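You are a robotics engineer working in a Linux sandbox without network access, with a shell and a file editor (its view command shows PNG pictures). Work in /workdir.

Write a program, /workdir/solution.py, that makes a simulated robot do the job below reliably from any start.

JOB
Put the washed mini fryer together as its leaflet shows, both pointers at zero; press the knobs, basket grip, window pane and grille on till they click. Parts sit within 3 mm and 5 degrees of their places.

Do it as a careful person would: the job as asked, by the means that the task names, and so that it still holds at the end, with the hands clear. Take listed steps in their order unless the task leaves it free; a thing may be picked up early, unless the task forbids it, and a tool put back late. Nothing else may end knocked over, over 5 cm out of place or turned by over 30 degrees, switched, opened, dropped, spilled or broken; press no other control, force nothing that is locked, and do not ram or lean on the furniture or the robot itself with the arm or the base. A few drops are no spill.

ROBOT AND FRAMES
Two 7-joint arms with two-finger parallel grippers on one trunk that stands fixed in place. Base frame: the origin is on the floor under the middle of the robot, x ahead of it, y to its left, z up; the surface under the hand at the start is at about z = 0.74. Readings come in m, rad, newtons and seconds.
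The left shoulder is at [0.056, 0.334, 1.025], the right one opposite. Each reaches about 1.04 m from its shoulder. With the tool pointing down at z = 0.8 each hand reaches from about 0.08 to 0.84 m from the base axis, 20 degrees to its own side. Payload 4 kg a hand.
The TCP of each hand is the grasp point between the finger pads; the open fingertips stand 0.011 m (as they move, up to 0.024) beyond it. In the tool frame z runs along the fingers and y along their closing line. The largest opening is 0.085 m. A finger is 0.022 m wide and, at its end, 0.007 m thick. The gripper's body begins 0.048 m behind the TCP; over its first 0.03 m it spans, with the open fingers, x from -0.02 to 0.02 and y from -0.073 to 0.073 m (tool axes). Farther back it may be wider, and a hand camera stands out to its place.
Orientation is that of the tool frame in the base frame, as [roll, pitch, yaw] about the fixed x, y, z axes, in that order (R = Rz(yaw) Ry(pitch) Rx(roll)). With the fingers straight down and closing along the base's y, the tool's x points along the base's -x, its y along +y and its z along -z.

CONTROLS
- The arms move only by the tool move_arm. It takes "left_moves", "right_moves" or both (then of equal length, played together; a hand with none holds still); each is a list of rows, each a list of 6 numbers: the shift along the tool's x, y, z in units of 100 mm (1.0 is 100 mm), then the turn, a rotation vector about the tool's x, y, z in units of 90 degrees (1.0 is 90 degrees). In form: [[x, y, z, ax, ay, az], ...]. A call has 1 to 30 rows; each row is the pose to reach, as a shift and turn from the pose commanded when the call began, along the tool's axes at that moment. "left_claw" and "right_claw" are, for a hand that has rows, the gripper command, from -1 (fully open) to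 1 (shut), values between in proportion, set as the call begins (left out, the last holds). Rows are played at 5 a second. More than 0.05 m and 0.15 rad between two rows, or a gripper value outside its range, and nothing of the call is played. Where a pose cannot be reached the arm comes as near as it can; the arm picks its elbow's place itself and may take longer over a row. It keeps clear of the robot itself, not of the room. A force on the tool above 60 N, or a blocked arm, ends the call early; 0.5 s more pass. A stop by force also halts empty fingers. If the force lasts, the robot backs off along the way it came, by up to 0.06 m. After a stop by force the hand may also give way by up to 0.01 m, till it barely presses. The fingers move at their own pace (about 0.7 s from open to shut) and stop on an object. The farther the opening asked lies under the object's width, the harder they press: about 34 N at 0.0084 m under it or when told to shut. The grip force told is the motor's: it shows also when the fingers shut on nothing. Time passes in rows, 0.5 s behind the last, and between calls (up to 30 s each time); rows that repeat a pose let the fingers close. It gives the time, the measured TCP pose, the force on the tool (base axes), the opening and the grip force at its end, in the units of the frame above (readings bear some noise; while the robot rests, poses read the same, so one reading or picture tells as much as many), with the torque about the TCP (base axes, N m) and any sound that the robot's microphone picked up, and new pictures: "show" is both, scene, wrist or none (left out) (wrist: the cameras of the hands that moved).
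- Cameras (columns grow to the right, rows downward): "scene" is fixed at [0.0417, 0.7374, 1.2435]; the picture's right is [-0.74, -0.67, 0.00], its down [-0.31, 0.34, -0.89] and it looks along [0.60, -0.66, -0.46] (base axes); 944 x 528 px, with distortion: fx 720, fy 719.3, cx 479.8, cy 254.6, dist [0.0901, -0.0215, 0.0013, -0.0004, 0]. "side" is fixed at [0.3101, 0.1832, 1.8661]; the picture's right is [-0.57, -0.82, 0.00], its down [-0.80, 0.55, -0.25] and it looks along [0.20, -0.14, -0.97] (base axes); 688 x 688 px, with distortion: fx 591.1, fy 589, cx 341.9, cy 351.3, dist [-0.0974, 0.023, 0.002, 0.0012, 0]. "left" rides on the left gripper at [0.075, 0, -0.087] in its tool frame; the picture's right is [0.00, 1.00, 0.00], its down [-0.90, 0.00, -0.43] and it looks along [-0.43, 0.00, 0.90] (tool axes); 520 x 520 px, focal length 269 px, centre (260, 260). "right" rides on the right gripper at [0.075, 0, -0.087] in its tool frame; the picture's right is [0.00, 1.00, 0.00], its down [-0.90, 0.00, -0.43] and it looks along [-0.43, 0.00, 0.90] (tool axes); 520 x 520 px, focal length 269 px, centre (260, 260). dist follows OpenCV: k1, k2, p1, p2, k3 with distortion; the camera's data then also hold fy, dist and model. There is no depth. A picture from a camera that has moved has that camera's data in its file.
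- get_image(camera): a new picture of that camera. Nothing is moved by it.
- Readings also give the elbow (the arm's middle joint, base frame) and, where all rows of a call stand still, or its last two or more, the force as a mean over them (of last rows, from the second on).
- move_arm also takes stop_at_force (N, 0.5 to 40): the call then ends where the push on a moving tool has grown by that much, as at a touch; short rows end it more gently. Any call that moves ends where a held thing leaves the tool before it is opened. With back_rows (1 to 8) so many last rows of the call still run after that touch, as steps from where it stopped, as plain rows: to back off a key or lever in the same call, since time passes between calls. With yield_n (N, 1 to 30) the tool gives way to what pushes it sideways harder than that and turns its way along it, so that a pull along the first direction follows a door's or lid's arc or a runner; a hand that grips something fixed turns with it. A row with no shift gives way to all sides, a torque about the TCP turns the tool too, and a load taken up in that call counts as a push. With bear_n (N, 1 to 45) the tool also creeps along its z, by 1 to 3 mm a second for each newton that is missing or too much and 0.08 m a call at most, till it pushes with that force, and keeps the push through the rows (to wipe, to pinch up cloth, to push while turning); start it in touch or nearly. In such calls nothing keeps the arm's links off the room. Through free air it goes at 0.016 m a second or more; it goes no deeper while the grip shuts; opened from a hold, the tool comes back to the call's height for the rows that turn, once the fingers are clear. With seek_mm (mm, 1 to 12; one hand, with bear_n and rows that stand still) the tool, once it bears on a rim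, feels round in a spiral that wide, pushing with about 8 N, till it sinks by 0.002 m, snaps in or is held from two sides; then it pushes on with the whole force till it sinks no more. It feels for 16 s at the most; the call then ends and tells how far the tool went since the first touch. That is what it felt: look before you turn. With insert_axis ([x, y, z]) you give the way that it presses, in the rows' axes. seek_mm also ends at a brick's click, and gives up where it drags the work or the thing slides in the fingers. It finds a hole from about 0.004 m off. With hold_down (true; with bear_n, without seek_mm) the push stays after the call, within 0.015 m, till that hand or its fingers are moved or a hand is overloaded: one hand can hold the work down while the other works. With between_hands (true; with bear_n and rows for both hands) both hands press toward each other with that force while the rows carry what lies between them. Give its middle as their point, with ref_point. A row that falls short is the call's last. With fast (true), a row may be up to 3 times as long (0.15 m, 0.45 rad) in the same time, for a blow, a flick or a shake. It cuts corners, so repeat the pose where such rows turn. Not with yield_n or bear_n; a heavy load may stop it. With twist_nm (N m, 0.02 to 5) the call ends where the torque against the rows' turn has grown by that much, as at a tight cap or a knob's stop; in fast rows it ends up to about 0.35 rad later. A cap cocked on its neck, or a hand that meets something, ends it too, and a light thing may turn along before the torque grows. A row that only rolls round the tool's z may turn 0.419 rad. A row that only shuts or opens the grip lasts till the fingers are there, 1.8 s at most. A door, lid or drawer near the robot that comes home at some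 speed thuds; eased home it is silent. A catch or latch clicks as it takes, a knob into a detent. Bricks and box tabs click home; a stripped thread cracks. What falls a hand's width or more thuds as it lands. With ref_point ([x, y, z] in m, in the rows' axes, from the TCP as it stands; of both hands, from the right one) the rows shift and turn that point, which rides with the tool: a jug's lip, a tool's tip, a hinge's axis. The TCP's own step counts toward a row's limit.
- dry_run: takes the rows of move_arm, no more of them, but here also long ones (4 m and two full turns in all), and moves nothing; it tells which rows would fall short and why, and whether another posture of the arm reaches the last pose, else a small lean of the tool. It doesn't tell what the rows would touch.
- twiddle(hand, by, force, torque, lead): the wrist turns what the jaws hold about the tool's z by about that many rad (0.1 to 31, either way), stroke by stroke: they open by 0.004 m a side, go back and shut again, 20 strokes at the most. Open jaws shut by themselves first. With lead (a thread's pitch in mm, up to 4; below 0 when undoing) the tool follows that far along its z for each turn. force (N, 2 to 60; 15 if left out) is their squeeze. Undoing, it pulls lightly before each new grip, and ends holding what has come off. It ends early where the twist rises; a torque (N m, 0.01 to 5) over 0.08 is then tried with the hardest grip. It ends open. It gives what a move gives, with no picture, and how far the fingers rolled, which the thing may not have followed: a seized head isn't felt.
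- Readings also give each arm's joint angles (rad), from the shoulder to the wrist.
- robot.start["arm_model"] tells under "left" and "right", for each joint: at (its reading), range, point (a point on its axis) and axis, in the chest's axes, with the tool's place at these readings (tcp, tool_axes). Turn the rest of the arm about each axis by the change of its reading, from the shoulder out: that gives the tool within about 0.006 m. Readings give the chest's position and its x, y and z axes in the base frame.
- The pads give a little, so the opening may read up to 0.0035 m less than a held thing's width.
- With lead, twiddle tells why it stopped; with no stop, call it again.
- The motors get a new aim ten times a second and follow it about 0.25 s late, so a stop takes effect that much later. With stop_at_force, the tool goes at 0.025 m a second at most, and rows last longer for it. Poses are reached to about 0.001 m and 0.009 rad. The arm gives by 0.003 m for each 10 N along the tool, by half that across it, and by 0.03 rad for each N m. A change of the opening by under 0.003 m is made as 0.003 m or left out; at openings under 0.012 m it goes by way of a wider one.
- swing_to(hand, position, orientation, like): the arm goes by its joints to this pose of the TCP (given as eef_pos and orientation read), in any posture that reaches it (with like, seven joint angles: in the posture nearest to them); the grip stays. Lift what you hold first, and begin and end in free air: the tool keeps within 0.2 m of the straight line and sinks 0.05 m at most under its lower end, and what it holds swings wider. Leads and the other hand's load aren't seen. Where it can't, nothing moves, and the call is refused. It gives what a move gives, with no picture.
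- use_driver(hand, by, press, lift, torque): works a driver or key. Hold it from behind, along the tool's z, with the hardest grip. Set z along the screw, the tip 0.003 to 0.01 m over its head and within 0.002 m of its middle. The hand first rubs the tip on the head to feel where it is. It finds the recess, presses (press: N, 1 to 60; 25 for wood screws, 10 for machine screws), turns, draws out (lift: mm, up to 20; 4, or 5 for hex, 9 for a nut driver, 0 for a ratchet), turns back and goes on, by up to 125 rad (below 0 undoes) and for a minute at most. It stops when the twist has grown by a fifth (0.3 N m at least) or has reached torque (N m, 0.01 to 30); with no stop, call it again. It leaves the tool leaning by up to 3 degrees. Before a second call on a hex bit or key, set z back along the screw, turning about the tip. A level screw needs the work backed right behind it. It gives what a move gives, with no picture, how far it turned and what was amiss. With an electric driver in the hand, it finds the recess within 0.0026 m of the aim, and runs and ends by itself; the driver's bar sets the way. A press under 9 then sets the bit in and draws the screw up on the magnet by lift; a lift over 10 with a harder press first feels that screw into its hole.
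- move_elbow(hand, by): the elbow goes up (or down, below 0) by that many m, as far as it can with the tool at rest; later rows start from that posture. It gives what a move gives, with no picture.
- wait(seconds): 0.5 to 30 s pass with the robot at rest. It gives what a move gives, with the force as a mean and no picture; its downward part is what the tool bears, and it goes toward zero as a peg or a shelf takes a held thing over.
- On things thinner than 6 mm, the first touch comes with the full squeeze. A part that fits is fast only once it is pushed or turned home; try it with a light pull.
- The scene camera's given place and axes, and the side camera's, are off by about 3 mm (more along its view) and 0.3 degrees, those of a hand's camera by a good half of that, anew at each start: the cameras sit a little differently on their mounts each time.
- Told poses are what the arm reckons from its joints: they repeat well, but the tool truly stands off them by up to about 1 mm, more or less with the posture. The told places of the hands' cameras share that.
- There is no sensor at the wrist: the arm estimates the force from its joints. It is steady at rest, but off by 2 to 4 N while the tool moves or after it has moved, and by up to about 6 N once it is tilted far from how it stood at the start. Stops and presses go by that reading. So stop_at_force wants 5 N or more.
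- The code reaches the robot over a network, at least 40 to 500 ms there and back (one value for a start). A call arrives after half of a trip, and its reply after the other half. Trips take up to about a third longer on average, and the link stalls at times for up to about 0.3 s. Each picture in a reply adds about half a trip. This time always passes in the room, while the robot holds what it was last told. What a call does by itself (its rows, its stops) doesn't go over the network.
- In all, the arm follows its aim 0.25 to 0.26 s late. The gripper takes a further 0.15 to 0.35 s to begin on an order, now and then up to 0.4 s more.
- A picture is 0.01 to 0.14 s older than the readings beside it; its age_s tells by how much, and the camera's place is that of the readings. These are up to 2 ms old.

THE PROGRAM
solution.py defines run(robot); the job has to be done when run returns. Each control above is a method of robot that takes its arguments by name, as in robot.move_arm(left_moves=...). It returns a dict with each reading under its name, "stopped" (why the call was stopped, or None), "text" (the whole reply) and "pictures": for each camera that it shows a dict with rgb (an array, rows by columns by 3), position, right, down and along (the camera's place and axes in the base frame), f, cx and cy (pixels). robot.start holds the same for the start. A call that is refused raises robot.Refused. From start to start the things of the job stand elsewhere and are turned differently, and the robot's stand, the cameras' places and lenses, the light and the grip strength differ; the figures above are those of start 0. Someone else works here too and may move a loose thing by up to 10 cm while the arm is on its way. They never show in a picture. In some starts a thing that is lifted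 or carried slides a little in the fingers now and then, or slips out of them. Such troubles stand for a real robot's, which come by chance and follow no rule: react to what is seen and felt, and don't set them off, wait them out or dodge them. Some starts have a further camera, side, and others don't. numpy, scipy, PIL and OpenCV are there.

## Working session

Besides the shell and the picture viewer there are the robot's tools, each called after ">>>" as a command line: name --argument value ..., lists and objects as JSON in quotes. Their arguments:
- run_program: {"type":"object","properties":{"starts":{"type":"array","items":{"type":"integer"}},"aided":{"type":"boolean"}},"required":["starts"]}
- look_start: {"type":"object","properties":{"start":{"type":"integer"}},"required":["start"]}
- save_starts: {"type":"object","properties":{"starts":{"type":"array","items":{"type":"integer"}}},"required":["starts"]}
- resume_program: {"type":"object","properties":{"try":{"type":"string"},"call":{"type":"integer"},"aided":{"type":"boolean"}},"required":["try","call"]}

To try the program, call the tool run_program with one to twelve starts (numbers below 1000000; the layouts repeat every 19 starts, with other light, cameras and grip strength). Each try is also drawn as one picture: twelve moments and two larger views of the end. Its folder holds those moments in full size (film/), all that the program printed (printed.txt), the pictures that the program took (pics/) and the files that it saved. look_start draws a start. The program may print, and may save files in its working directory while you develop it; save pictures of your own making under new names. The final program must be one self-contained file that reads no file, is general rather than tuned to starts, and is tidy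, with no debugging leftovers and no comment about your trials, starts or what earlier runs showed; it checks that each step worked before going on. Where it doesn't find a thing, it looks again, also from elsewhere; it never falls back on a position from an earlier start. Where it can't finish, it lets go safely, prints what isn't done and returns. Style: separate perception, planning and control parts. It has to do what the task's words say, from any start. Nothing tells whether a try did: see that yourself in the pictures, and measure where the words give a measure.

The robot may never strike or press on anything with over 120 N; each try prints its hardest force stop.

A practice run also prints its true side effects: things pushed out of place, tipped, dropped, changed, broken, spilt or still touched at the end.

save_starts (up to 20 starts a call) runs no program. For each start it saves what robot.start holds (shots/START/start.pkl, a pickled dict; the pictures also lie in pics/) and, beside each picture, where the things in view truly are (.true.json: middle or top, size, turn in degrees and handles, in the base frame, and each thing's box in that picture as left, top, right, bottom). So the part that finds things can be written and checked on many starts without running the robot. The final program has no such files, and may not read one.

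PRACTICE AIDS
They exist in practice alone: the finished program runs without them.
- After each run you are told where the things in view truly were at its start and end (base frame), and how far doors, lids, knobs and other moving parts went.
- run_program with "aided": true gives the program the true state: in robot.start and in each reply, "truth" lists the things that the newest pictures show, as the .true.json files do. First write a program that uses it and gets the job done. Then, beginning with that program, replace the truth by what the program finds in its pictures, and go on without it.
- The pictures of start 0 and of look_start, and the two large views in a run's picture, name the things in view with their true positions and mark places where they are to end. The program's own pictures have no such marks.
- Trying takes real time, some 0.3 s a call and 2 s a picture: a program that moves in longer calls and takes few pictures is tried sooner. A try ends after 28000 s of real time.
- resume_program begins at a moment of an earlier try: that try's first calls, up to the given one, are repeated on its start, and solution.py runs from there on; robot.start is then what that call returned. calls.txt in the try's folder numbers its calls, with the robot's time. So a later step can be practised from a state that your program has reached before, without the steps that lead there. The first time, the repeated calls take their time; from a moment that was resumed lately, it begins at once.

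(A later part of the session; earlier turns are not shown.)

```bash
cd /workdir; cat src/15_shapes.py src/16_models.py; ls dev runs | head -150
```

```text
# ======================================================================================
# Perception: what the parts look like
# ======================================================================================

DARK, ANY, LIGHT = -1, 0, 1


@dataclass(frozen=True)
class Block:
    """An upright block with rounded corners; one without height is a mark on a face."""
    x: float
    y: float
    length: float
    breadth: float
    radius: float
    bottom: float
    top: float
    tone: int = DARK        # how it stands out from what lies round it; None if it only blanks its part's edges
    flare: float = 0.0      # how much farther out its sides stand at the bottom
    wall: float = 0.0       # the width of its rim, if it is open at the top
    hole: int = None        # how the opening stands out from the rim, if it does
    crease: int = None      # how the top stands out from the sides, if it does
    taper: float = 0.0      # by what share its breadth grows from one end to the other
    bevel: float = 0.0      # how far its upper and lower edges are broken
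    weight = 1.0

    def ring(self, z, out=0.0):
        """The corners of its outline, anticlockwise."""
        radius = max(self.radius + out, 0.01)
        reach = np.array([self.length, self.breadth]) / 2 + out - radius
        arc = np.linspace(0, 90, 2 + min(int(self.radius / 1.5), 5))
        x, y = np.transpose([reach * signs + radius * np.array([np.cos(a), np.sin(a)])
                             for quarter, signs in enumerate(((1, 1), (-1, 1), (-1, -1), (1, -1)))
                             for a in np.radians(90 * quarter + arc)])
        return np.column_stack([self.x + x, self.y + y * (1 + self.taper * x / self.length), np.full(len(x), z)]) * MM

    def edges(self):
        """Start, end, the normals of the two faces that meet there and its tone as outline and as crease."""
        top, inner = self.ring(self.top, -self.bevel), self.ring(self.top, -self.wall)
        rings = [self.ring(self.bottom, self.flare - self.bevel)] if self.top > self.bottom else []
        rings += [self.ring(self.bottom + self.bevel, self.flare), self.ring(self.top - self.bevel), top] if self.bevel else [top]
        runs = np.roll(top, -1, axis=0) - top
        real = np.flatnonzero(np.linalg.norm(runs, axis=1) > 1e-7)
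        for this, following in zip(real, np.roll(real, -1)):
            end = (this + 1) % len(top)
            below = -UP if len(rings) > 1 else 0 * UP
            for lower, upper in zip(rings, rings[1:]):
                side, beside = (unit(np.cross(runs[index], upper[index] - lower[index])) for index in (this, following))
                yield lower[this], lower[end], side, below, self.tone, None
                yield lower[end], upper[end], side, beside, self.tone, None
                below = side
            yield top[this], top[end], UP, below, self.tone, self.crease
            if self.hole is not None:
                yield inner[this], inner[end], UP, 0 * UP, self.hole, None

    def span(self, starts, eye, inset):
        """The shares of their way between which lines from `starts` to `eye` run inside it."""
        around = np.array([(np.cos(a), np.sin(a), 0) for a in np.radians(range(0, 360, 45))])
        normals = np.vstack([around, UP, -UP])
        reach = np.array([self.length, self.breadth, 0]) / 2 - self.radius
        limits = np.append(abs(around) @ reach + self.radius + self.flare / 2 - inset,
                           (self.top - self.bottom + inset, 0)) * MM
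        slopes = (eye - starts) @ normals.T
        shares = (limits - starts @ normals.T) / np.where(abs(slopes) < 1e-9, 1e-9, slopes)
        return (np.where(slopes <= -1e-9, shares, 0).max(axis=1), np.where(slopes > -1e-9, shares, 1).min(axis=1))

    def hides(self, points, eye):
        """Which of the points, given in its part's frame, it hides from the eye."""
        origin = np.array([self.x, self.y, self.bottom]) * MM
        starts, eye = points - origin, eye - origin
        enter, leave = self.span(starts, eye, 0.0)
        hidden = (leave - enter) * np.linalg.norm(eye - starts, axis=1) > 1.5 * MM
        if self.wall:
            first, last = self.span(starts, eye, self.wall)
            hidden &= (first > enter + 0.002) | (last < leave - 0.002)
        return hidden


@dataclass(frozen=True)
class Stroke:
    """A line that is seen from the side `normal`, with a face of the given tone on its left."""
    corners: tuple
    normal: tuple
    tone: int
    weight = 1.0

    def edges(self):
        corners = np.array(self.corners) * MM
        for start, end in zip(corners, corners[1:]):
            yield start, end, np.array(self.normal), 0 * UP, self.tone, None


@dataclass(frozen=True)
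class Tube:
    """A bent tube of bare metal."""
    corners: tuple
    thickness: float
    weight = 0.35           # its edges come and go with the light

    def edges(self):
        corners = np.array(self.corners) * MM
        for start, end in zip(corners, corners[1:]):
            along = unit(end - start)
            faces = [turn(along * angle) @ unit(np.cross(along, (1, 2, 3))) for angle in range(0, 361, 60)]
            for first, second in zip(faces, faces[1:]):
                out = unit(first + second) * self.thickness / 2 * MM
                yield start + out, end + out, first, second, ANY, None


class Shape:
    """A thing's blocks and points along their edges, of which the share `sure` shows in any light.

    To an eye less than `grazing` degrees above them its marks don't show, but the pieces in `flank` do.
    """

    def __init__(self, *pieces, spacing, sure=0.8, matt=False, grazing=0.0, flank=()):
        self.sure, self.grazing = sure, grazing
        self.matt = matt        # its blocks don't stand out from each other
        self.solids = {index: piece for index, piece in enumerate(pieces)
                       if isinstance(piece, Block) and piece.top > piece.bottom}
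        rows = []
        for owner, piece in enumerate(pieces + flank):
            for start, end, first, second, tone, crease in piece.edges():
                length = np.linalg.norm(end - start) / MM
                count = 0 if tone is None else int(np.ceil(length / spacing - 0.02))
                rows += [(start + (step + 0.5) / count * (end - start), (end - start) / length / MM, first, second, tone,
                          crease is not None, crease or ANY, piece.weight * length / count / spacing, owner)
                         for step in range(count)]
        (self.points, self.tangents, self.first, self.second, self.tones, self.creased, self.crease_tones,
         self.weights, self.owners) = map(np.array, zip(*rows))
        self.marks, self.flank = ~self.second.any(axis=1), self.owners >= len(pieces)
        self.radius = np.percentile(np.linalg.norm(self.points[~self.flank, :2], axis=1), 80)

    def facing(self, eye):
        """The edge points that show to an eye: their numbers, tangents (inside on the left) and tones."""
        sight = eye - self.points
        first, second = (np.einsum('ij,ij->i', normals, sight) > 0 for normals in (self.first, self.second))
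        left_out = self.marks if self.grazing and unit(sight.mean(axis=0))[2] < np.sin(np.radians(self.grazing)) else self.flank
        shown = np.flatnonzero(((first != second) | first & self.creased) & ~left_out)
        tones = np.where(first & second, self.crease_tones, self.tones)
        return shown, self.tangents[shown] * np.where(first[shown], 1, -1)[:, None], tones[shown]

    def hides(self, points, eye, owners=None):
        hidden = np.zeros(len(points), bool)
        for index, block in self.solids.items():
            if block.tone is not None or owners is not None:
                hidden |= block.hides(points, eye) & (owners != index)
            if self.matt and owners is not None:
                hidden |= block.hides(points, 2 * points - eye) & (owners != index) & np.isin(owners, list(self.solids))
        return hidden

FINGER_PADS = Shape(*(
    Stroke([(x, side * y, z) for x, y, z in corners[::side]], np.multiply(normal, (1, side, 1)), tone)
    for side in (1, -1) for corners, normal, tone in (
        (((11, 43.8, 5.4), (11, 43.8, -26.05), (11, 48.9, -26.05), (11, 48.9, -4.6)), (1, 0, 0), LIGHT),
        (((11, 48.9, 7.4), (11, 43, 7.4)), (1, 0, 0), DARK),
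        (((6, 42.5, 11.4), (-7, 42.5, 11.4)), (0, -1, 0), DARK),
        (((-11, 42.5, 7.4), (-11, 42.5, -24)), (0, -1, 0), DARK))), spacing=1.5)


def mark(x, y, length, breadth, radius, z, tone):
    return Block(x, y, length, breadth, radius, z, z, tone)


def mark_below(*measures):
    block = mark(*measures)
    ring = block.ring(block.top)[::-1] / MM
    return Stroke((*ring, ring[0]), (0, 0, -1), block.tone)


ELEMENT = ((54, 10.8, 89.3), (27, 10.8, 89.3), (27, 10.8, 3.2), (1.2, 50.1, 3.2), (-105.2, 50.1, 3.2), (-105.2, 18.1, 3.2),
           (-18, 18.1, 3.2))
SHAPES = {
    'leaflet': Shape(
        Stroke(((61, 210, 265), (-96.6, 210, 4.2), (-96.6, -210, 4.2), (61, -210, 265)), (-0.86, 0, 0.52), LIGHT), spacing=6),
    'housing': Shape(
        Block(-0.9, 0, 178.9, 149, 21.6, 10, 119.2, LIGHT, wall=2.8, hole=DARK), Block(-0.9, 0, 179.1, 151.4, 22, 0, 10),
        Block(122, 0, 43.8, 88.8, 6, 0, 72.8, wall=2), Block(94, 0, 12, 88, 0, 0, 73, None),
        Block(-107.7, 0, 34, 39.9, 0, 100, 118.2), *(Block(-0.9, side * 81.8, 78.5, 14, 3, 81.7, 95.7) for side in (-1, 1)),
        spacing=4, sure=0.65),
    'cover': Shape(
        Block(0, 0, 185.8, 156.1, 25.3, 4, 20, ANY, flare=-0.8, crease=LIGHT), mark(-48, 0, 37.5, 87.4, 4, 21.3, DARK),
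        Block(0, 0, 13, 82.2, 2.5, 46.1, 51), Block(51.9, 0, 45.4, 89.5, 0, 21.7, 36.2, wall=3),
        *(Block(51.9 + side * 23, 0, 8, 26, 0, 21, 39, None) for side in (-1, 1)), spacing=3, sure=0.73),
    'pan': Shape(
        Block(0, 0, 187.2, 157.3, 25.9, 89.7, 91.7, wall=9.9, hole=DARK), Block(0, 0, 168.6, 138.8, 16, 0, 89.7, flare=2.9, wall=2),
        spacing=4, sure=0.66),
    'heater': Shape(
        Block(81.1, 0, 51.9, 111.8, 9.2, 89.1, 127.1, bevel=1.9), Block(79.2, 0, 35.4, 79.2, 3.3, 0, 89.1),
        mark(81.1, 0, 46.5, 106.7, 0, 127.1, LIGHT), mark(97.2, 0, 6.4, 6.4, 3.2, 127.1, DARK),
        *(mark(x, 0, 10.2, 108.4, 0, 8, LIGHT) for x in (-88.5, -23.2)),
        *(Tube([(x, side * y, z) for x, y, z in ELEMENT], 4) for side in (-1, 1)), spacing=3, sure=0.6, matt=True, grazing=25),
    'basket': Shape(
        mark(24.6, 0, 125.5, 111.5, 14.9, 56, LIGHT), mark(24.6, 0, 122.3, 108.3, 13.3, 56, DARK),
        Block(-77.7, 0, 22.8, 27.1, 0, 71, 81.6, ANY, crease=ANY), Block(-77.6, 0, 12.4, 11.6, 0, 81.6, 92.1, ANY, crease=ANY),
        *(mark(-53, side * 9.9, 26, 1.75, 0, 78.1, LIGHT) for side in (-1, 1)), spacing=3, sure=0.76),
    'pane': Shape(Block(0, 0, 49.75, 99.8, 11.4, 4.9, 11, wall=8.9, hole=LIGHT), Block(0, 0, 37, 87, 4, 0, 5, None, wall=1.5),
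                  mark_below(0, 0, 31.7, 81.4, 1, 10.5, LIGHT), spacing=2),
    'grille': Shape(
        Block(0, 0, 49.5, 94.6, 2, 0, 10.2, ANY, crease=LIGHT),
        mark_below(0, 0, 51.4, 95.2, 3, 0, LIGHT), mark_below(0, 0, 48, 92.1, 1, 0, DARK),
        *(mark(7.74 * row, side * (16.7 - 6.7 * (row % 2) + 13.4 * slot), 3.6, 9.9, 1.4, 11.3, DARK)
          for row in range(-2, 3) for side in (-1, 1) for slot in range(2 + row % 2)), spacing=2.5, sure=0.75),
    'grip': Shape(
        Block(39.8, 0, 23.9, 22.3, 6.8, 0.7, 19, bevel=2), Block(-6.45, 0, 90, 19.8, 9.3, 2.5, 18.25, taper=-0.3, bevel=2.5),
        mark(13.6, 0, 15.7, 9.8, 0, 18.8, LIGHT), spacing=2, matt=True),
    'dark pad': Shape(Block(0, 0, 37.6, 81.65, 1, 1.4, 6.3), spacing=2),
    'pale pad': Shape(Block(0, 0, 37.9, 81.75, 1, 1.2, 6.5, ANY, crease=LIGHT), spacing=2),
    'knob': Shape(
        Block(-0.15, 0, 28, 28, 14, 0.3, 1.8), Block(-0.15, 0, 24, 24, 12, 1.8, 15.9, flare=0.5),
        mark(-6.8, 0, 13.9, 2.8, 0, 17.3, LIGHT), mark_below(0, 0, 6.2, 6.2, 3.1, 0, DARK),
        Stroke([(-13.3, y, z) for y, z in ((1.8, 2.5), (-1.8, 2.5), (-1.8, 17.5), (1.8, 17.5), (1.8, 2.5))], (-1, 0, 0), LIGHT),
        spacing=1.2, sure=0.8, matt=True),
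}
SHADES = {'pale pad': (0.75, np.inf), 'dark pad': (0, 0.7)}
# The dark pad shows no edges against the dark walls of the cover's well.
WELL_WALLS = Shape(*(Block(51.9 + x, side * y, length, breadth, 0, 21, 45) for side in (-1, 1)
                     for x, y, length, breadth in ((0, 42.5, 47, 7), (-20.5, 29, 7, 35), (20.5, 29, 7, 35))), spacing=50)
dev:
ba.py
base0.py
base1.py
basket_true.pkl
basket_true2.pkl
c1.py
data.py
e1.py
e2.py
e3.py
e4.py
e5.py
e6.py
e7.py
e8.py
ed1.py
ed2.py
ed3.py
ed4.py
ed5.py
ed6.py
geo.py
h_drop.py
h_heat.py
h_late.py
h_leaf.py
h_top.py
heat.pkl
heatP.pkl
heat_true.pkl
kin.py
leafrect.pkl
lib.py
mk.sh
models.py
mont.py
mounts
p1.py
params.pkl
q1.py
q2.py
q3.py
q4.py
q4.sh
q5.py
q6.py
q6s.py
q7.py
r1.py
r2.py
r3.py
r4.py
r5.py
r6.py
s1.py
s2.py
s3.py
s4.py
s5.py
s6.py
s7.py
sub.py
sum.sh
t1.py
t2.py
t3.py
u1.py
u10.py
u11.py
u12.py
u13.py
u14.py
u15.py
u2.py
u3.py
u4.py
u5.py
u6.py
u7.py
u8.py
u9.py
vis.py
w1.py
w2.py
w3.py
w4.py
w5.py
w6.py
w7.py
x1.py
x2.py
x3.py
x4.py
y1.py
y10.py
y11.py
y12.py
y2.py
y3.py
y4.py
y5.py
y6.py
y7.py
y8.py
y9.py
z1.py
z2.py

runs:
002_start0
003_start0
004_start0
005_start0
006_start0
007_start0
008_start0
009_start0
010_start0
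011_start4
012_start23
012_start27
012_start30
012_start35
013_start30
014_start20
014_start21
014_start22
014_start24
014_start25
014_start26
014_start28
014_start29
014_start31
014_start32
014_start33
014_start34
015_start24
016_start40
016_start41
016_start42
016_start43
016_start44
016_start45
016_start46
016_start47
017_start0
018_start0
019_start20
019_start21
```

```bash
cd /workdir; cat dev/sub.py dev/mk.sh dev/y7.py dev/z2.py dev/x4.py; cat src/20_perception.py
```

```text
def sub(f,*pairs):
    f='/workdir/src/'+f; s=open(f).read()
    for a,b in pairs:
        assert s.count(a)>=1,(f,a); s=s.replace(a,b)
    open(f,'w').write(s)
def cut(f,a,b,new):
    f='/workdir/src/'+f; s=open(f).read(); i=s.index(a); j=s.index(b,i) if b else len(s)
    open(f,'w').write(s[:i]+new+s[j:])
#!/bin/bash
cd /workdir/src
ALL="00_geometry.py 10_parts.py 15_shapes.py 16_models.py 20_perception.py 22_finding.py 30_planning.py 40_control.py 50_job.py"
case $1 in
 dev) cat $ALL 90_dev.py $2 > ../solution.py;;
 final) cat $ALL > ../solution.py;;
 lib) cat $ALL > ../dev/lib.py;;
esac
import sys
from s3 import *
from x1 import case
for a in sys.argv[1:]:
    r,n=a.split(':'); p,pics,T=case(r,int(n))
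    for place in islice(changed_places(p,pics,T),3):
        t=time.time(); r=how_it_fell(p,pics,T,place); print('  ',a,place.round(3),[(round(float(x.support),2),round(float(x.seen),2),round(float(merit(p,x)),2),P3(x.pose),carry(x.pose,p.kind.middle).round(3)) for x in r],'%.0fs'%(time.time()-t),flush=True)
        if r and merit(p,r[0])>0: break
from s3 import *
from y3 import near_shots
B=pickle.load(open('basket_true2.pkl','rb')); B['025_start115',496]=pickle.load(open('basket_true.pkl','rb'))
G=[]
for (run,a),P in B.items():
    S=[s for s in load(run) if s['n']>=a and s['gap']>.08]; ss=near_shots(S,carry(P,KINDS['basket'].middle),4); T=things_of(ss[0]); p=[x for x in T if x.name=='basket'][0]
    G.append(dict(pics=[picture(s) for s in ss],pose=P,prior=P,spread=(3,3,3,3,3,3),others=occluders(p,T)))
def make(Q,parts='obw'):
    ring=mark(24.6,0,123.9,109.9,14,Q['rz'],DARK).ring(Q['rz'])/MM
    fl=dict(o=(Block(24.6,0,Q['L'],Q['W'],14,Q['b'],Q['t'],ANY,flare=Q['f']),),b=(Tube((*ring,ring[0]),Q['th']),),
      w=tuple(Tube(((Q['x0'],s*9.9,Q['z0']),(Q['x0'],s*9.9,Q['z1']),(-66,s*9.9,Q['z1'])),2) for s in(-1,1)))
    return Shape(mark(24.6, 0, 125.5, 111.5, 14.9, 56, LIGHT), mark(24.6, 0, 122.3, 108.3, 13.3, 56, DARK),
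        Block(-77.7, 0, 22.8, 27.1, 0, 71, 81.6, ANY, crease=ANY), Block(-77.6, 0, 12.4, 11.6, 0, 81.6, 92.1, ANY, crease=ANY),
        *(mark(-53, side * 9.9, 26, 1.75, 0, 78.1, LIGHT) for side in (-1, 1)), spacing=3, sure=0.76,grazing=40,flank=sum((fl[k] for k in parts),()))
Q=dict(L=125,W=111,b=0.5,t=56.5,f=0.01,rz=55.5,th=2.4,x0=-38,z0=56,z1=77.5)
if __name__=='__main__':
    Q=fit_params(make,Q,['L','W','b','t','f','rz','x0','z1'],G,iters=4,psig=2)
    for parts in ('obw','ow','bw'):
        sh=make(Q,parts); print(parts,[[round(float(refine(sh,[q],g['pose'],g['pose'],STEADY,g['others']).support),2) for q in g['pics']] for g in G])
    sh=make(Q); mont([cv2.resize(overlay(q,[(sh,g['pose'],g['others'])],size=380),(380,380)) for g in G for q in g['pics']],'/workdir/v/m.png',4)
import pickle,time,sys
from lib import *
from data import load
start=pickle.load(open('/workdir/shots/0/start.pkl','rb')); arms={h:Arm(h,start) for h in HANDS}
def P3(M): return '(%.3f %.3f %.3f y%.0f t%.0f)'%(*M[:3,3],yaw_of(M),tilt_of(M))
def scene(run,n):
    s=[s for s in load(run) if s['n']>=n][0]; T=fryer_parts()+[Part('leaflet','leaflet')]
    for t in T: t.pose,t.fitted=s['poses'][t.name]
    return T,[t for t in T if t.name==s['part']][0]
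def test(T,p,pose,tag):
    p.pose=pose; t=time.time(); plan=T,arms,p
    how='seat'; h=None if p.upset else plan_hold(*plan,p.pose,p.seats(),seating=True)
    if not h: how='regrasp'; h=plan_regrasp(*plan)
    if not h: how='right'; h=plan_righting(*plan)
    if h:
        sp,le=spin_and_lean(pose@h.tools[0]); g=spin_and_lean(h.goal@h.tools[0])[1]
        print(tag,how,h.hands,'w%.0f'%(h.grasp.width*1e3),'spin %.0f'%sp,le.round(),'->',g.round(),P3(h.goal),'%.1fs'%(time.time()-t))
    else:
        d=plan_drag(*plan); print(tag,'DRAG',d and (d[0],round(spin_and_lean(d[1])[0]),spin_and_lean(d[1])[1].round(),d[2].round(3)),'%.1fs'%(time.time()-t))
if __name__=='__main__':
    T,p=scene('023_start107',140)
    for x,y,tl in ((.725,.010,180),(.755,-.04,90),(.76,0,0),(.66,.045,0)):
        pose=level(x,y,TABLE,30)@p.kind.resting((tl,0,0)); p.pose=pose
        v=plan_view(Room(T),arms,*close_up(p)); v2=v and plan_view(Room(T),arms,*close_up(p),[v[1]]); print('   views',[a and (a[0],carry(a[1],CAMERA_PLACE).round(2).tolist()) for a in (v,v2)])
        test(T,p,pose,(x,y,tl))
    T,p=scene('023_start103',150)
    for x,y in ((.66,-.24),(.58,-.22)):
        for yaw in (-40,30,120,200):
            test(T,p,level(x,y,TABLE,yaw)@p.kind.resting((0,85,0)),('back',x,yaw))
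    for yaw in (10,100,190):
        for s in (90,-90): test(T,p,level(.62,-.22,TABLE,yaw)@p.kind.resting((s,0,0)),('side',s,yaw))

# ======================================================================================
# Perception: pictures
# ======================================================================================

TOLD_MOUNT = frame(CAMERA_PLACE, CAMERA_AXES)


class Picture:
    """A hand camera's picture with its true place, its edges and what the hand hides in it."""

    def __init__(self, raw, mount, gap):
        axes = Rotation.from_matrix(np.column_stack([raw['right'], raw['down'], raw['along']])).as_matrix()
        self.tool = frame(raw['position'], axes) @ inverse(TOLD_MOUNT)
        self.camera = self.tool @ mount
        self.focal, self.centre = raw['f'], np.array([raw['cx'], raw['cy']]) - 0.5
        self.rgb = np.asarray(raw['rgb'], np.float32)
        red, green, blue = cv2.split(self.rgb)
        self.layers = cv2.merge([(red + green + blue) / 3, 0.7 * (red - 1.12 * blue)])     # lightness, woodiness
        self.masked, self.changed, self.maps = np.zeros(red.shape, np.uint8), None, {}
        if gap is not None:
            self.mask(self.tool, finger_hulls(gap))

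    @property
    def eye(self):
        return self.camera[:3, 3]

    def pixels(self, points):
        local = carry(inverse(self.camera), points)
        return local[..., :2] / np.maximum(local[..., 2:], 0.005) * self.focal + self.centre

    def mask(self, pose, hulls):
        for hull in hulls:
            outline = cv2.convexHull(np.round(self.pixels(carry(pose, hull))).astype(np.int32))
            cv2.fillConvexPoly(self.masked, outline, 1)
            cv2.polylines(self.masked, [outline], True, 1, 4)
        self.maps.clear()

    def mask_unchanged(self, earlier, moved):
        """Mask what looks as in an earlier picture from about the same place; the fryer has since been `moved`."""
        square = grid((100, 200), (100, 200), (0, 1)) + self.eye - UP * 0.25
        now, size = cv2.GaussianBlur(self.rgb, None, 1.0), self.masked.shape[::-1]
        changed = self.masked + earlier.masked == 0
        for shift in (np.eye(4), moved):
            match = cv2.getPerspectiveTransform(*np.float32([earlier.pixels(square), self.pixels(carry(shift, square))]))
            then = cv2.warpPerspective(cv2.GaussianBlur(earlier.rgb, None, 1.0), match, size, borderMode=cv2.BORDER_REPLICATE)
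            gain = np.median((now + 1) / (then + 1), axis=(0, 1))
            least, most = cv2.erode(then, None), cv2.dilate(then, None)
            excess = np.maximum(np.minimum(least * gain, GLARE) - now, (now - most * gain) * (most < GLARE)).max(axis=2)
            changed &= excess > 0.06 * (30 + now.mean(axis=2))
        self.changed = cv2.morphologyEx(np.uint8(changed), cv2.MORPH_OPEN, np.ones((2, 2)))
        self.masked[cv2.dilate(self.changed, None, iterations=4) == 0] = 1
        self.maps.clear()

    def shows(self, pixels):
        inside = np.all((pixels > 4) & (pixels < np.array(self.masked.shape[::-1]) - 5), axis=-1)
        column, row = np.where(inside[..., None], pixels, 0).astype(int).T
        return inside & (self.masked[row, column] == 0).T

    def outward(self, points, tangents):
        """The pixels of edge points and the directions there that lead out of the thing."""
        pixels = self.pixels(points)
        along = self.pixels(points + 0.001 * tangents) - pixels
        return pixels, along[:, ::-1] * (-1, 1) / np.maximum(np.linalg.norm(along, axis=1, keepdims=True), 1e-9)

    def nearest_edges(self, pixels, normals, tones, reach):
        """For each pixel, how far along its normal a fitting edge lies, and how clear that is (0 to 1)."""
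        steps = np.arange(-reach - 3, reach + 3.1, 0.5)
        profile = 0
        for aside in (-1.2, 0, 1.2):
            spots = (pixels + aside * normals[:, ::-1] * (-1, 1))[:, None] + steps[:, None] * normals[:, None]
            profile += cv2.remap(self.layers, spots.astype(np.float32), None, cv2.INTER_LINEAR, None, cv2.BORDER_REPLICATE) / 3
        slopes = 2 * ndimage.gaussian_filter1d(profile, 1.3, axis=1, order=1, mode='nearest')
        strength = edge_strength(slopes[..., 0], slopes[..., 1], tones[:, None])
        before, here, after = strength[:, :-2], strength[:, 1:-1], strength[:, 2:]
        offsets = steps[1:-1] + 0.25 * (before - after) / np.minimum(before - 2 * here + after, -1e-6)
        contrast = here / (profile[:, 1:-1, 0] + 30)
        clear = (here > before) & (here >= after) & (abs(offsets) < reach + 0.5)
        clear = clear * contrast ** 2 / (contrast ** 2 + FAINT ** 2)
        best = np.argmax(clear * contrast ** 0.3 / (1 + (offsets / reach) ** 2), axis=1)
        chosen = np.arange(len(pixels)), best
        return np.where(clear[chosen] > 0, offsets[chosen], 0), clear[chosen]


FAINT = 0.035
GLARE = 245             # lighter than this, a picture shows no differences


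def edge_strength(lighter, woodier, tones):
    """How much a change of lightness and colour, going outward, looks like the edge of a thing of that tone."""
    return np.hypot(np.where(tones == ANY, lighter, np.maximum(-tones * lighter, 0)), np.maximum(woodier, 0))


def finger_hulls(gap):
    """Point sets that enclose the palm and the links of the fingers, in the tool's frame."""
    tip, half = finger_reach(gap) / MM, gap / 2 / MM
    links = ((20, ((0, -50), (25, -50), (45, -58), (45, -75), (0, -75))),
             (11, ((half, tip - 1), (half + 7, tip - 1), (half + 7, tip - 38), (half, tip - 38))),
             (7, ((half + 7, tip - 10), (half + 13, tip - 15), (half + 14, tip - 40), (half + 5, tip - 45))),
             (19, ((half + 3, tip - 42), (half + 10, tip - 38), (half + 16, tip - 43), (24, -70), (5, -70))),
             (10, ((half + 5, tip - 38), (half + 28, tip - 47), (68 + half / 5, -60), (60, -80))))
    return [np.array([(x, side * y, z) for x in (-depth, depth) for y, z in outline]) * MM
            for depth, outline in links for side in (-1, 1)]


# ======================================================================================
# Perception: fitting
# ======================================================================================

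@dataclass
class Sighting:
    pose: np.ndarray
    support: float          # the share of the edges in view that were found
    seen: float             # the share of the edges that face the camera and are in view


def edges_in_view(shape, pose, picture, others):
    """The shape's edge points that nothing hides: places, tangents, tones and weights."""
    eye = carry(inverse(pose), picture.eye)
    shown, tangents, tones = shape.facing(eye)
    clear = ~shape.hides(shape.points[shown], eye, shape.owners[shown])
    whole = shape.weights[shown][clear].sum()
    points = carry(pose, shape.points[shown])
    clear &= picture.shows(picture.pixels(points))
    for other, place in others:
        into = inverse(place)
        hidden = np.flatnonzero(clear)[other.hides(carry(into, points[clear]), carry(into, picture.eye))]
        clear[hidden] = False
        whole -= 0.7 * shape.weights[shown][hidden].sum() * (other is WELL_WALLS)
    return shape.points[shown][clear], tangents[clear], tones[clear], shape.weights[shown][clear], whole


def refine(shape, pictures, pose, prior, spread, others=(), reaches=(5, 4, 3, 2, 2, 1.5, 1.5), pivot=None):
    """Fit a shape's edges to the pictures, starting from `pose`.

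    `spread` tells how far it is likely to be from `prior`: in mm along and degrees about the axes
    of `pivot`, a frame that is the part's own unless it is given.
    """
    pivot = prior if pivot is None else pivot
    stiffness = 1 / (np.array(spread, float) * np.repeat((MM, np.pi / 180), 3)) ** 2
    for turn_number, reach in enumerate(reaches):
        if turn_number in (0, 3):
            views = [(picture, *edges_in_view(shape, pose, picture, others)) for picture in pictures]
            views = [view for view in views if len(view[1]) > 3]
            if not views:
                return Sighting(pose, 0.0, 0.0)
        moved = inverse(pivot) @ pose @ inverse(prior) @ pivot
        drift = np.concatenate([moved[:3, 3], Rotation.from_matrix(moved[:3, :3]).as_rotvec()])
        matrix, pull, found = np.diag(stiffness), -stiffness * drift, 0.0
        for picture, points, tangents, tones, weights, _ in views:
            placed = carry(pose, points)
            pixels, normals = picture.outward(placed, tangents @ pose[:3, :3].T)
            offsets, clear = picture.nearest_edges(pixels, normals, tones, reach)
            local = carry(inverse(picture.camera), placed)
            slope = np.column_stack([normals, -np.sum(normals * local[:, :2], axis=1) / local[:, 2]])
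            slope = (slope * picture.focal / local[:, 2:]) @ picture.camera[:3, :3].T @ pivot[:3, :3]
            rows = np.hstack([slope, np.cross(carry(inverse(pivot), placed) - drift[:3], slope)])
            trust = weights * clear / (1 + (offsets / (0.4 * reach)) ** 2)
            matrix += rows.T @ (rows * trust[:, None])
            pull += rows.T @ (offsets * trust)
            found += np.sum(weights * clear / (1 + offsets ** 4))
        step = np.linalg.solve(matrix, pull)
        moved = frame(drift[:3] + step[:3], turn(np.degrees(step[3:])) @ turn(np.degrees(drift[3:])))
        pose = pivot @ moved @ inverse(pivot) @ prior
    in_view = [view[4].sum() for view in views]
    return Sighting(pose, found / sum(in_view), max(part / view[5] for part, view in zip(in_view, views)))


# ======================================================================================
# Perception: searching
# ======================================================================================

DIRECTIONS = 16
UNSEEN = 12             # what an edge that is out of sight counts for, in percent of a clear one


def edge_maps(picture, slack):
    """For each tone and outward direction, how well an edge fits within `slack` pixels of each pixel."""
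    if not picture.maps:
        smooth = cv2.GaussianBlur(picture.layers, None, 0.8)
        across, down = (cv2.Sobel(smooth, -1, dx, 1 - dx, scale=1 / 8) / (smooth[..., :1] + 30) for dx in (1, 0))
        picture.maps[0] = np.zeros((3, DIRECTIONS, *picture.masked.shape), np.uint8)
        for direction in range(DIRECTIONS):
            cos, sin = (float(function(2 * np.pi * direction / DIRECTIONS)) for function in (np.cos, np.sin))
            outward, sideways = cos * across + sin * down, cos * down - sin * across
            askew = 1.3 * np.hypot(sideways[..., 0], sideways[..., 1])
            for tone in (DARK, ANY, LIGHT):
                contrast = np.maximum(edge_strength(outward[..., 0], outward[..., 1], np.array(tone)) - askew, 0) ** 2
                picture.maps[0][tone, direction] = cv2.GaussianBlur(100 * contrast / (contrast + FAINT ** 2), None, 0.7)
    if slack not in picture.maps:
        disc = cv2.getStructuringElement(cv2.MORPH_ELLIPSE, (2 * slack + 1,) * 2)
        maps = np.empty(picture.maps[0].shape, np.int8)
        for layer in np.ndindex(3, DIRECTIONS):
            maps[layer] = cv2.dilate(picture.maps[0][layer], disc)
        maps -= (0.7 * maps[ANY].mean(axis=0, dtype=np.float32) + UNSEEN).astype(np.int8)
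        maps[..., picture.masked > 0] = maps[..., [0, -1], :] = maps[..., [0, -1]] = 0
        picture.maps = {0: picture.maps[0], slack: maps}
    return picture.maps[slack]


def rate(shape, pictures, pose, shifts, slack, count=48):
    """How well the shape's edges fit at `pose`, moved by each of the `shifts`."""
    total = np.zeros(len(shifts))
    for picture in pictures:
        maps = edge_maps(picture, slack)
        shown, tangents, tones = shape.facing(carry(inverse(pose), picture.eye))
        if len(shown):
            marks = np.cumsum(shape.weights[shown])
            chosen = np.searchsorted(marks, (np.arange(count) + 0.5) / count * marks[-1])
            points = carry(pose, shape.points[shown[chosen]])
            normals = picture.outward(points, tangents[chosen] @ pose[:3, :3].T)[1]
            directions = np.round(np.arctan2(normals[:, 1], normals[:, 0]) / 2 / np.pi * DIRECTIONS).astype(np.int32)
            local = (carry(inverse(picture.camera), points).T[:, :, None].astype(np.float32)
                     + np.ascontiguousarray((shifts @ picture.camera[:3, :3]).T[:, None], np.float32))
            scale = np.float32(picture.focal) / np.maximum(local[2], 0.005)
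            columns, rows = (np.clip(local[axis] * scale + np.float32(picture.centre[axis] + 0.5), 0, size - 1).astype(np.int32)
                             for axis, size in enumerate(picture.masked.shape[::-1]))
            layer = (tones[chosen].astype(np.int32) % 3 * DIRECTIONS + directions % DIRECTIONS) * maps.shape[2]
            total += maps.take((rows + layer[:, None]) * maps.shape[3] + columns).sum(axis=0) / count / 100
    return total


def grid(*ranges):
    """All the shifts within (reach, step) in mm along each axis."""
    return np.array(list(product(*(np.arange(-reach, reach + step / 2, step) for reach, step in ranges)))) * MM


def calibrate_mount(raw):
    """The camera's true pose on the tool, from where it sees the wide open fingers; None if it doesn't."""
    picture = Picture(raw, TOLD_MOUNT, None)
    shifts = grid((5, 0.5), (5, 0.5), (9, 1)) @ picture.camera[:3, :3].T
    guess = frame(shifts[rate(FINGER_PADS, [picture], picture.tool, shifts, 1, 64).argmax()]) @ picture.tool
    sighting = refine(FINGER_PADS, [picture], guess, picture.tool, (2, 2, 4, 0.1, 0.1, 0.1), pivot=picture.camera,
                      reaches=(2, 2, 1.5, 1.5))
    return inverse(sighting.pose) @ picture.camera if sighting.support > 0.65 else None
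```

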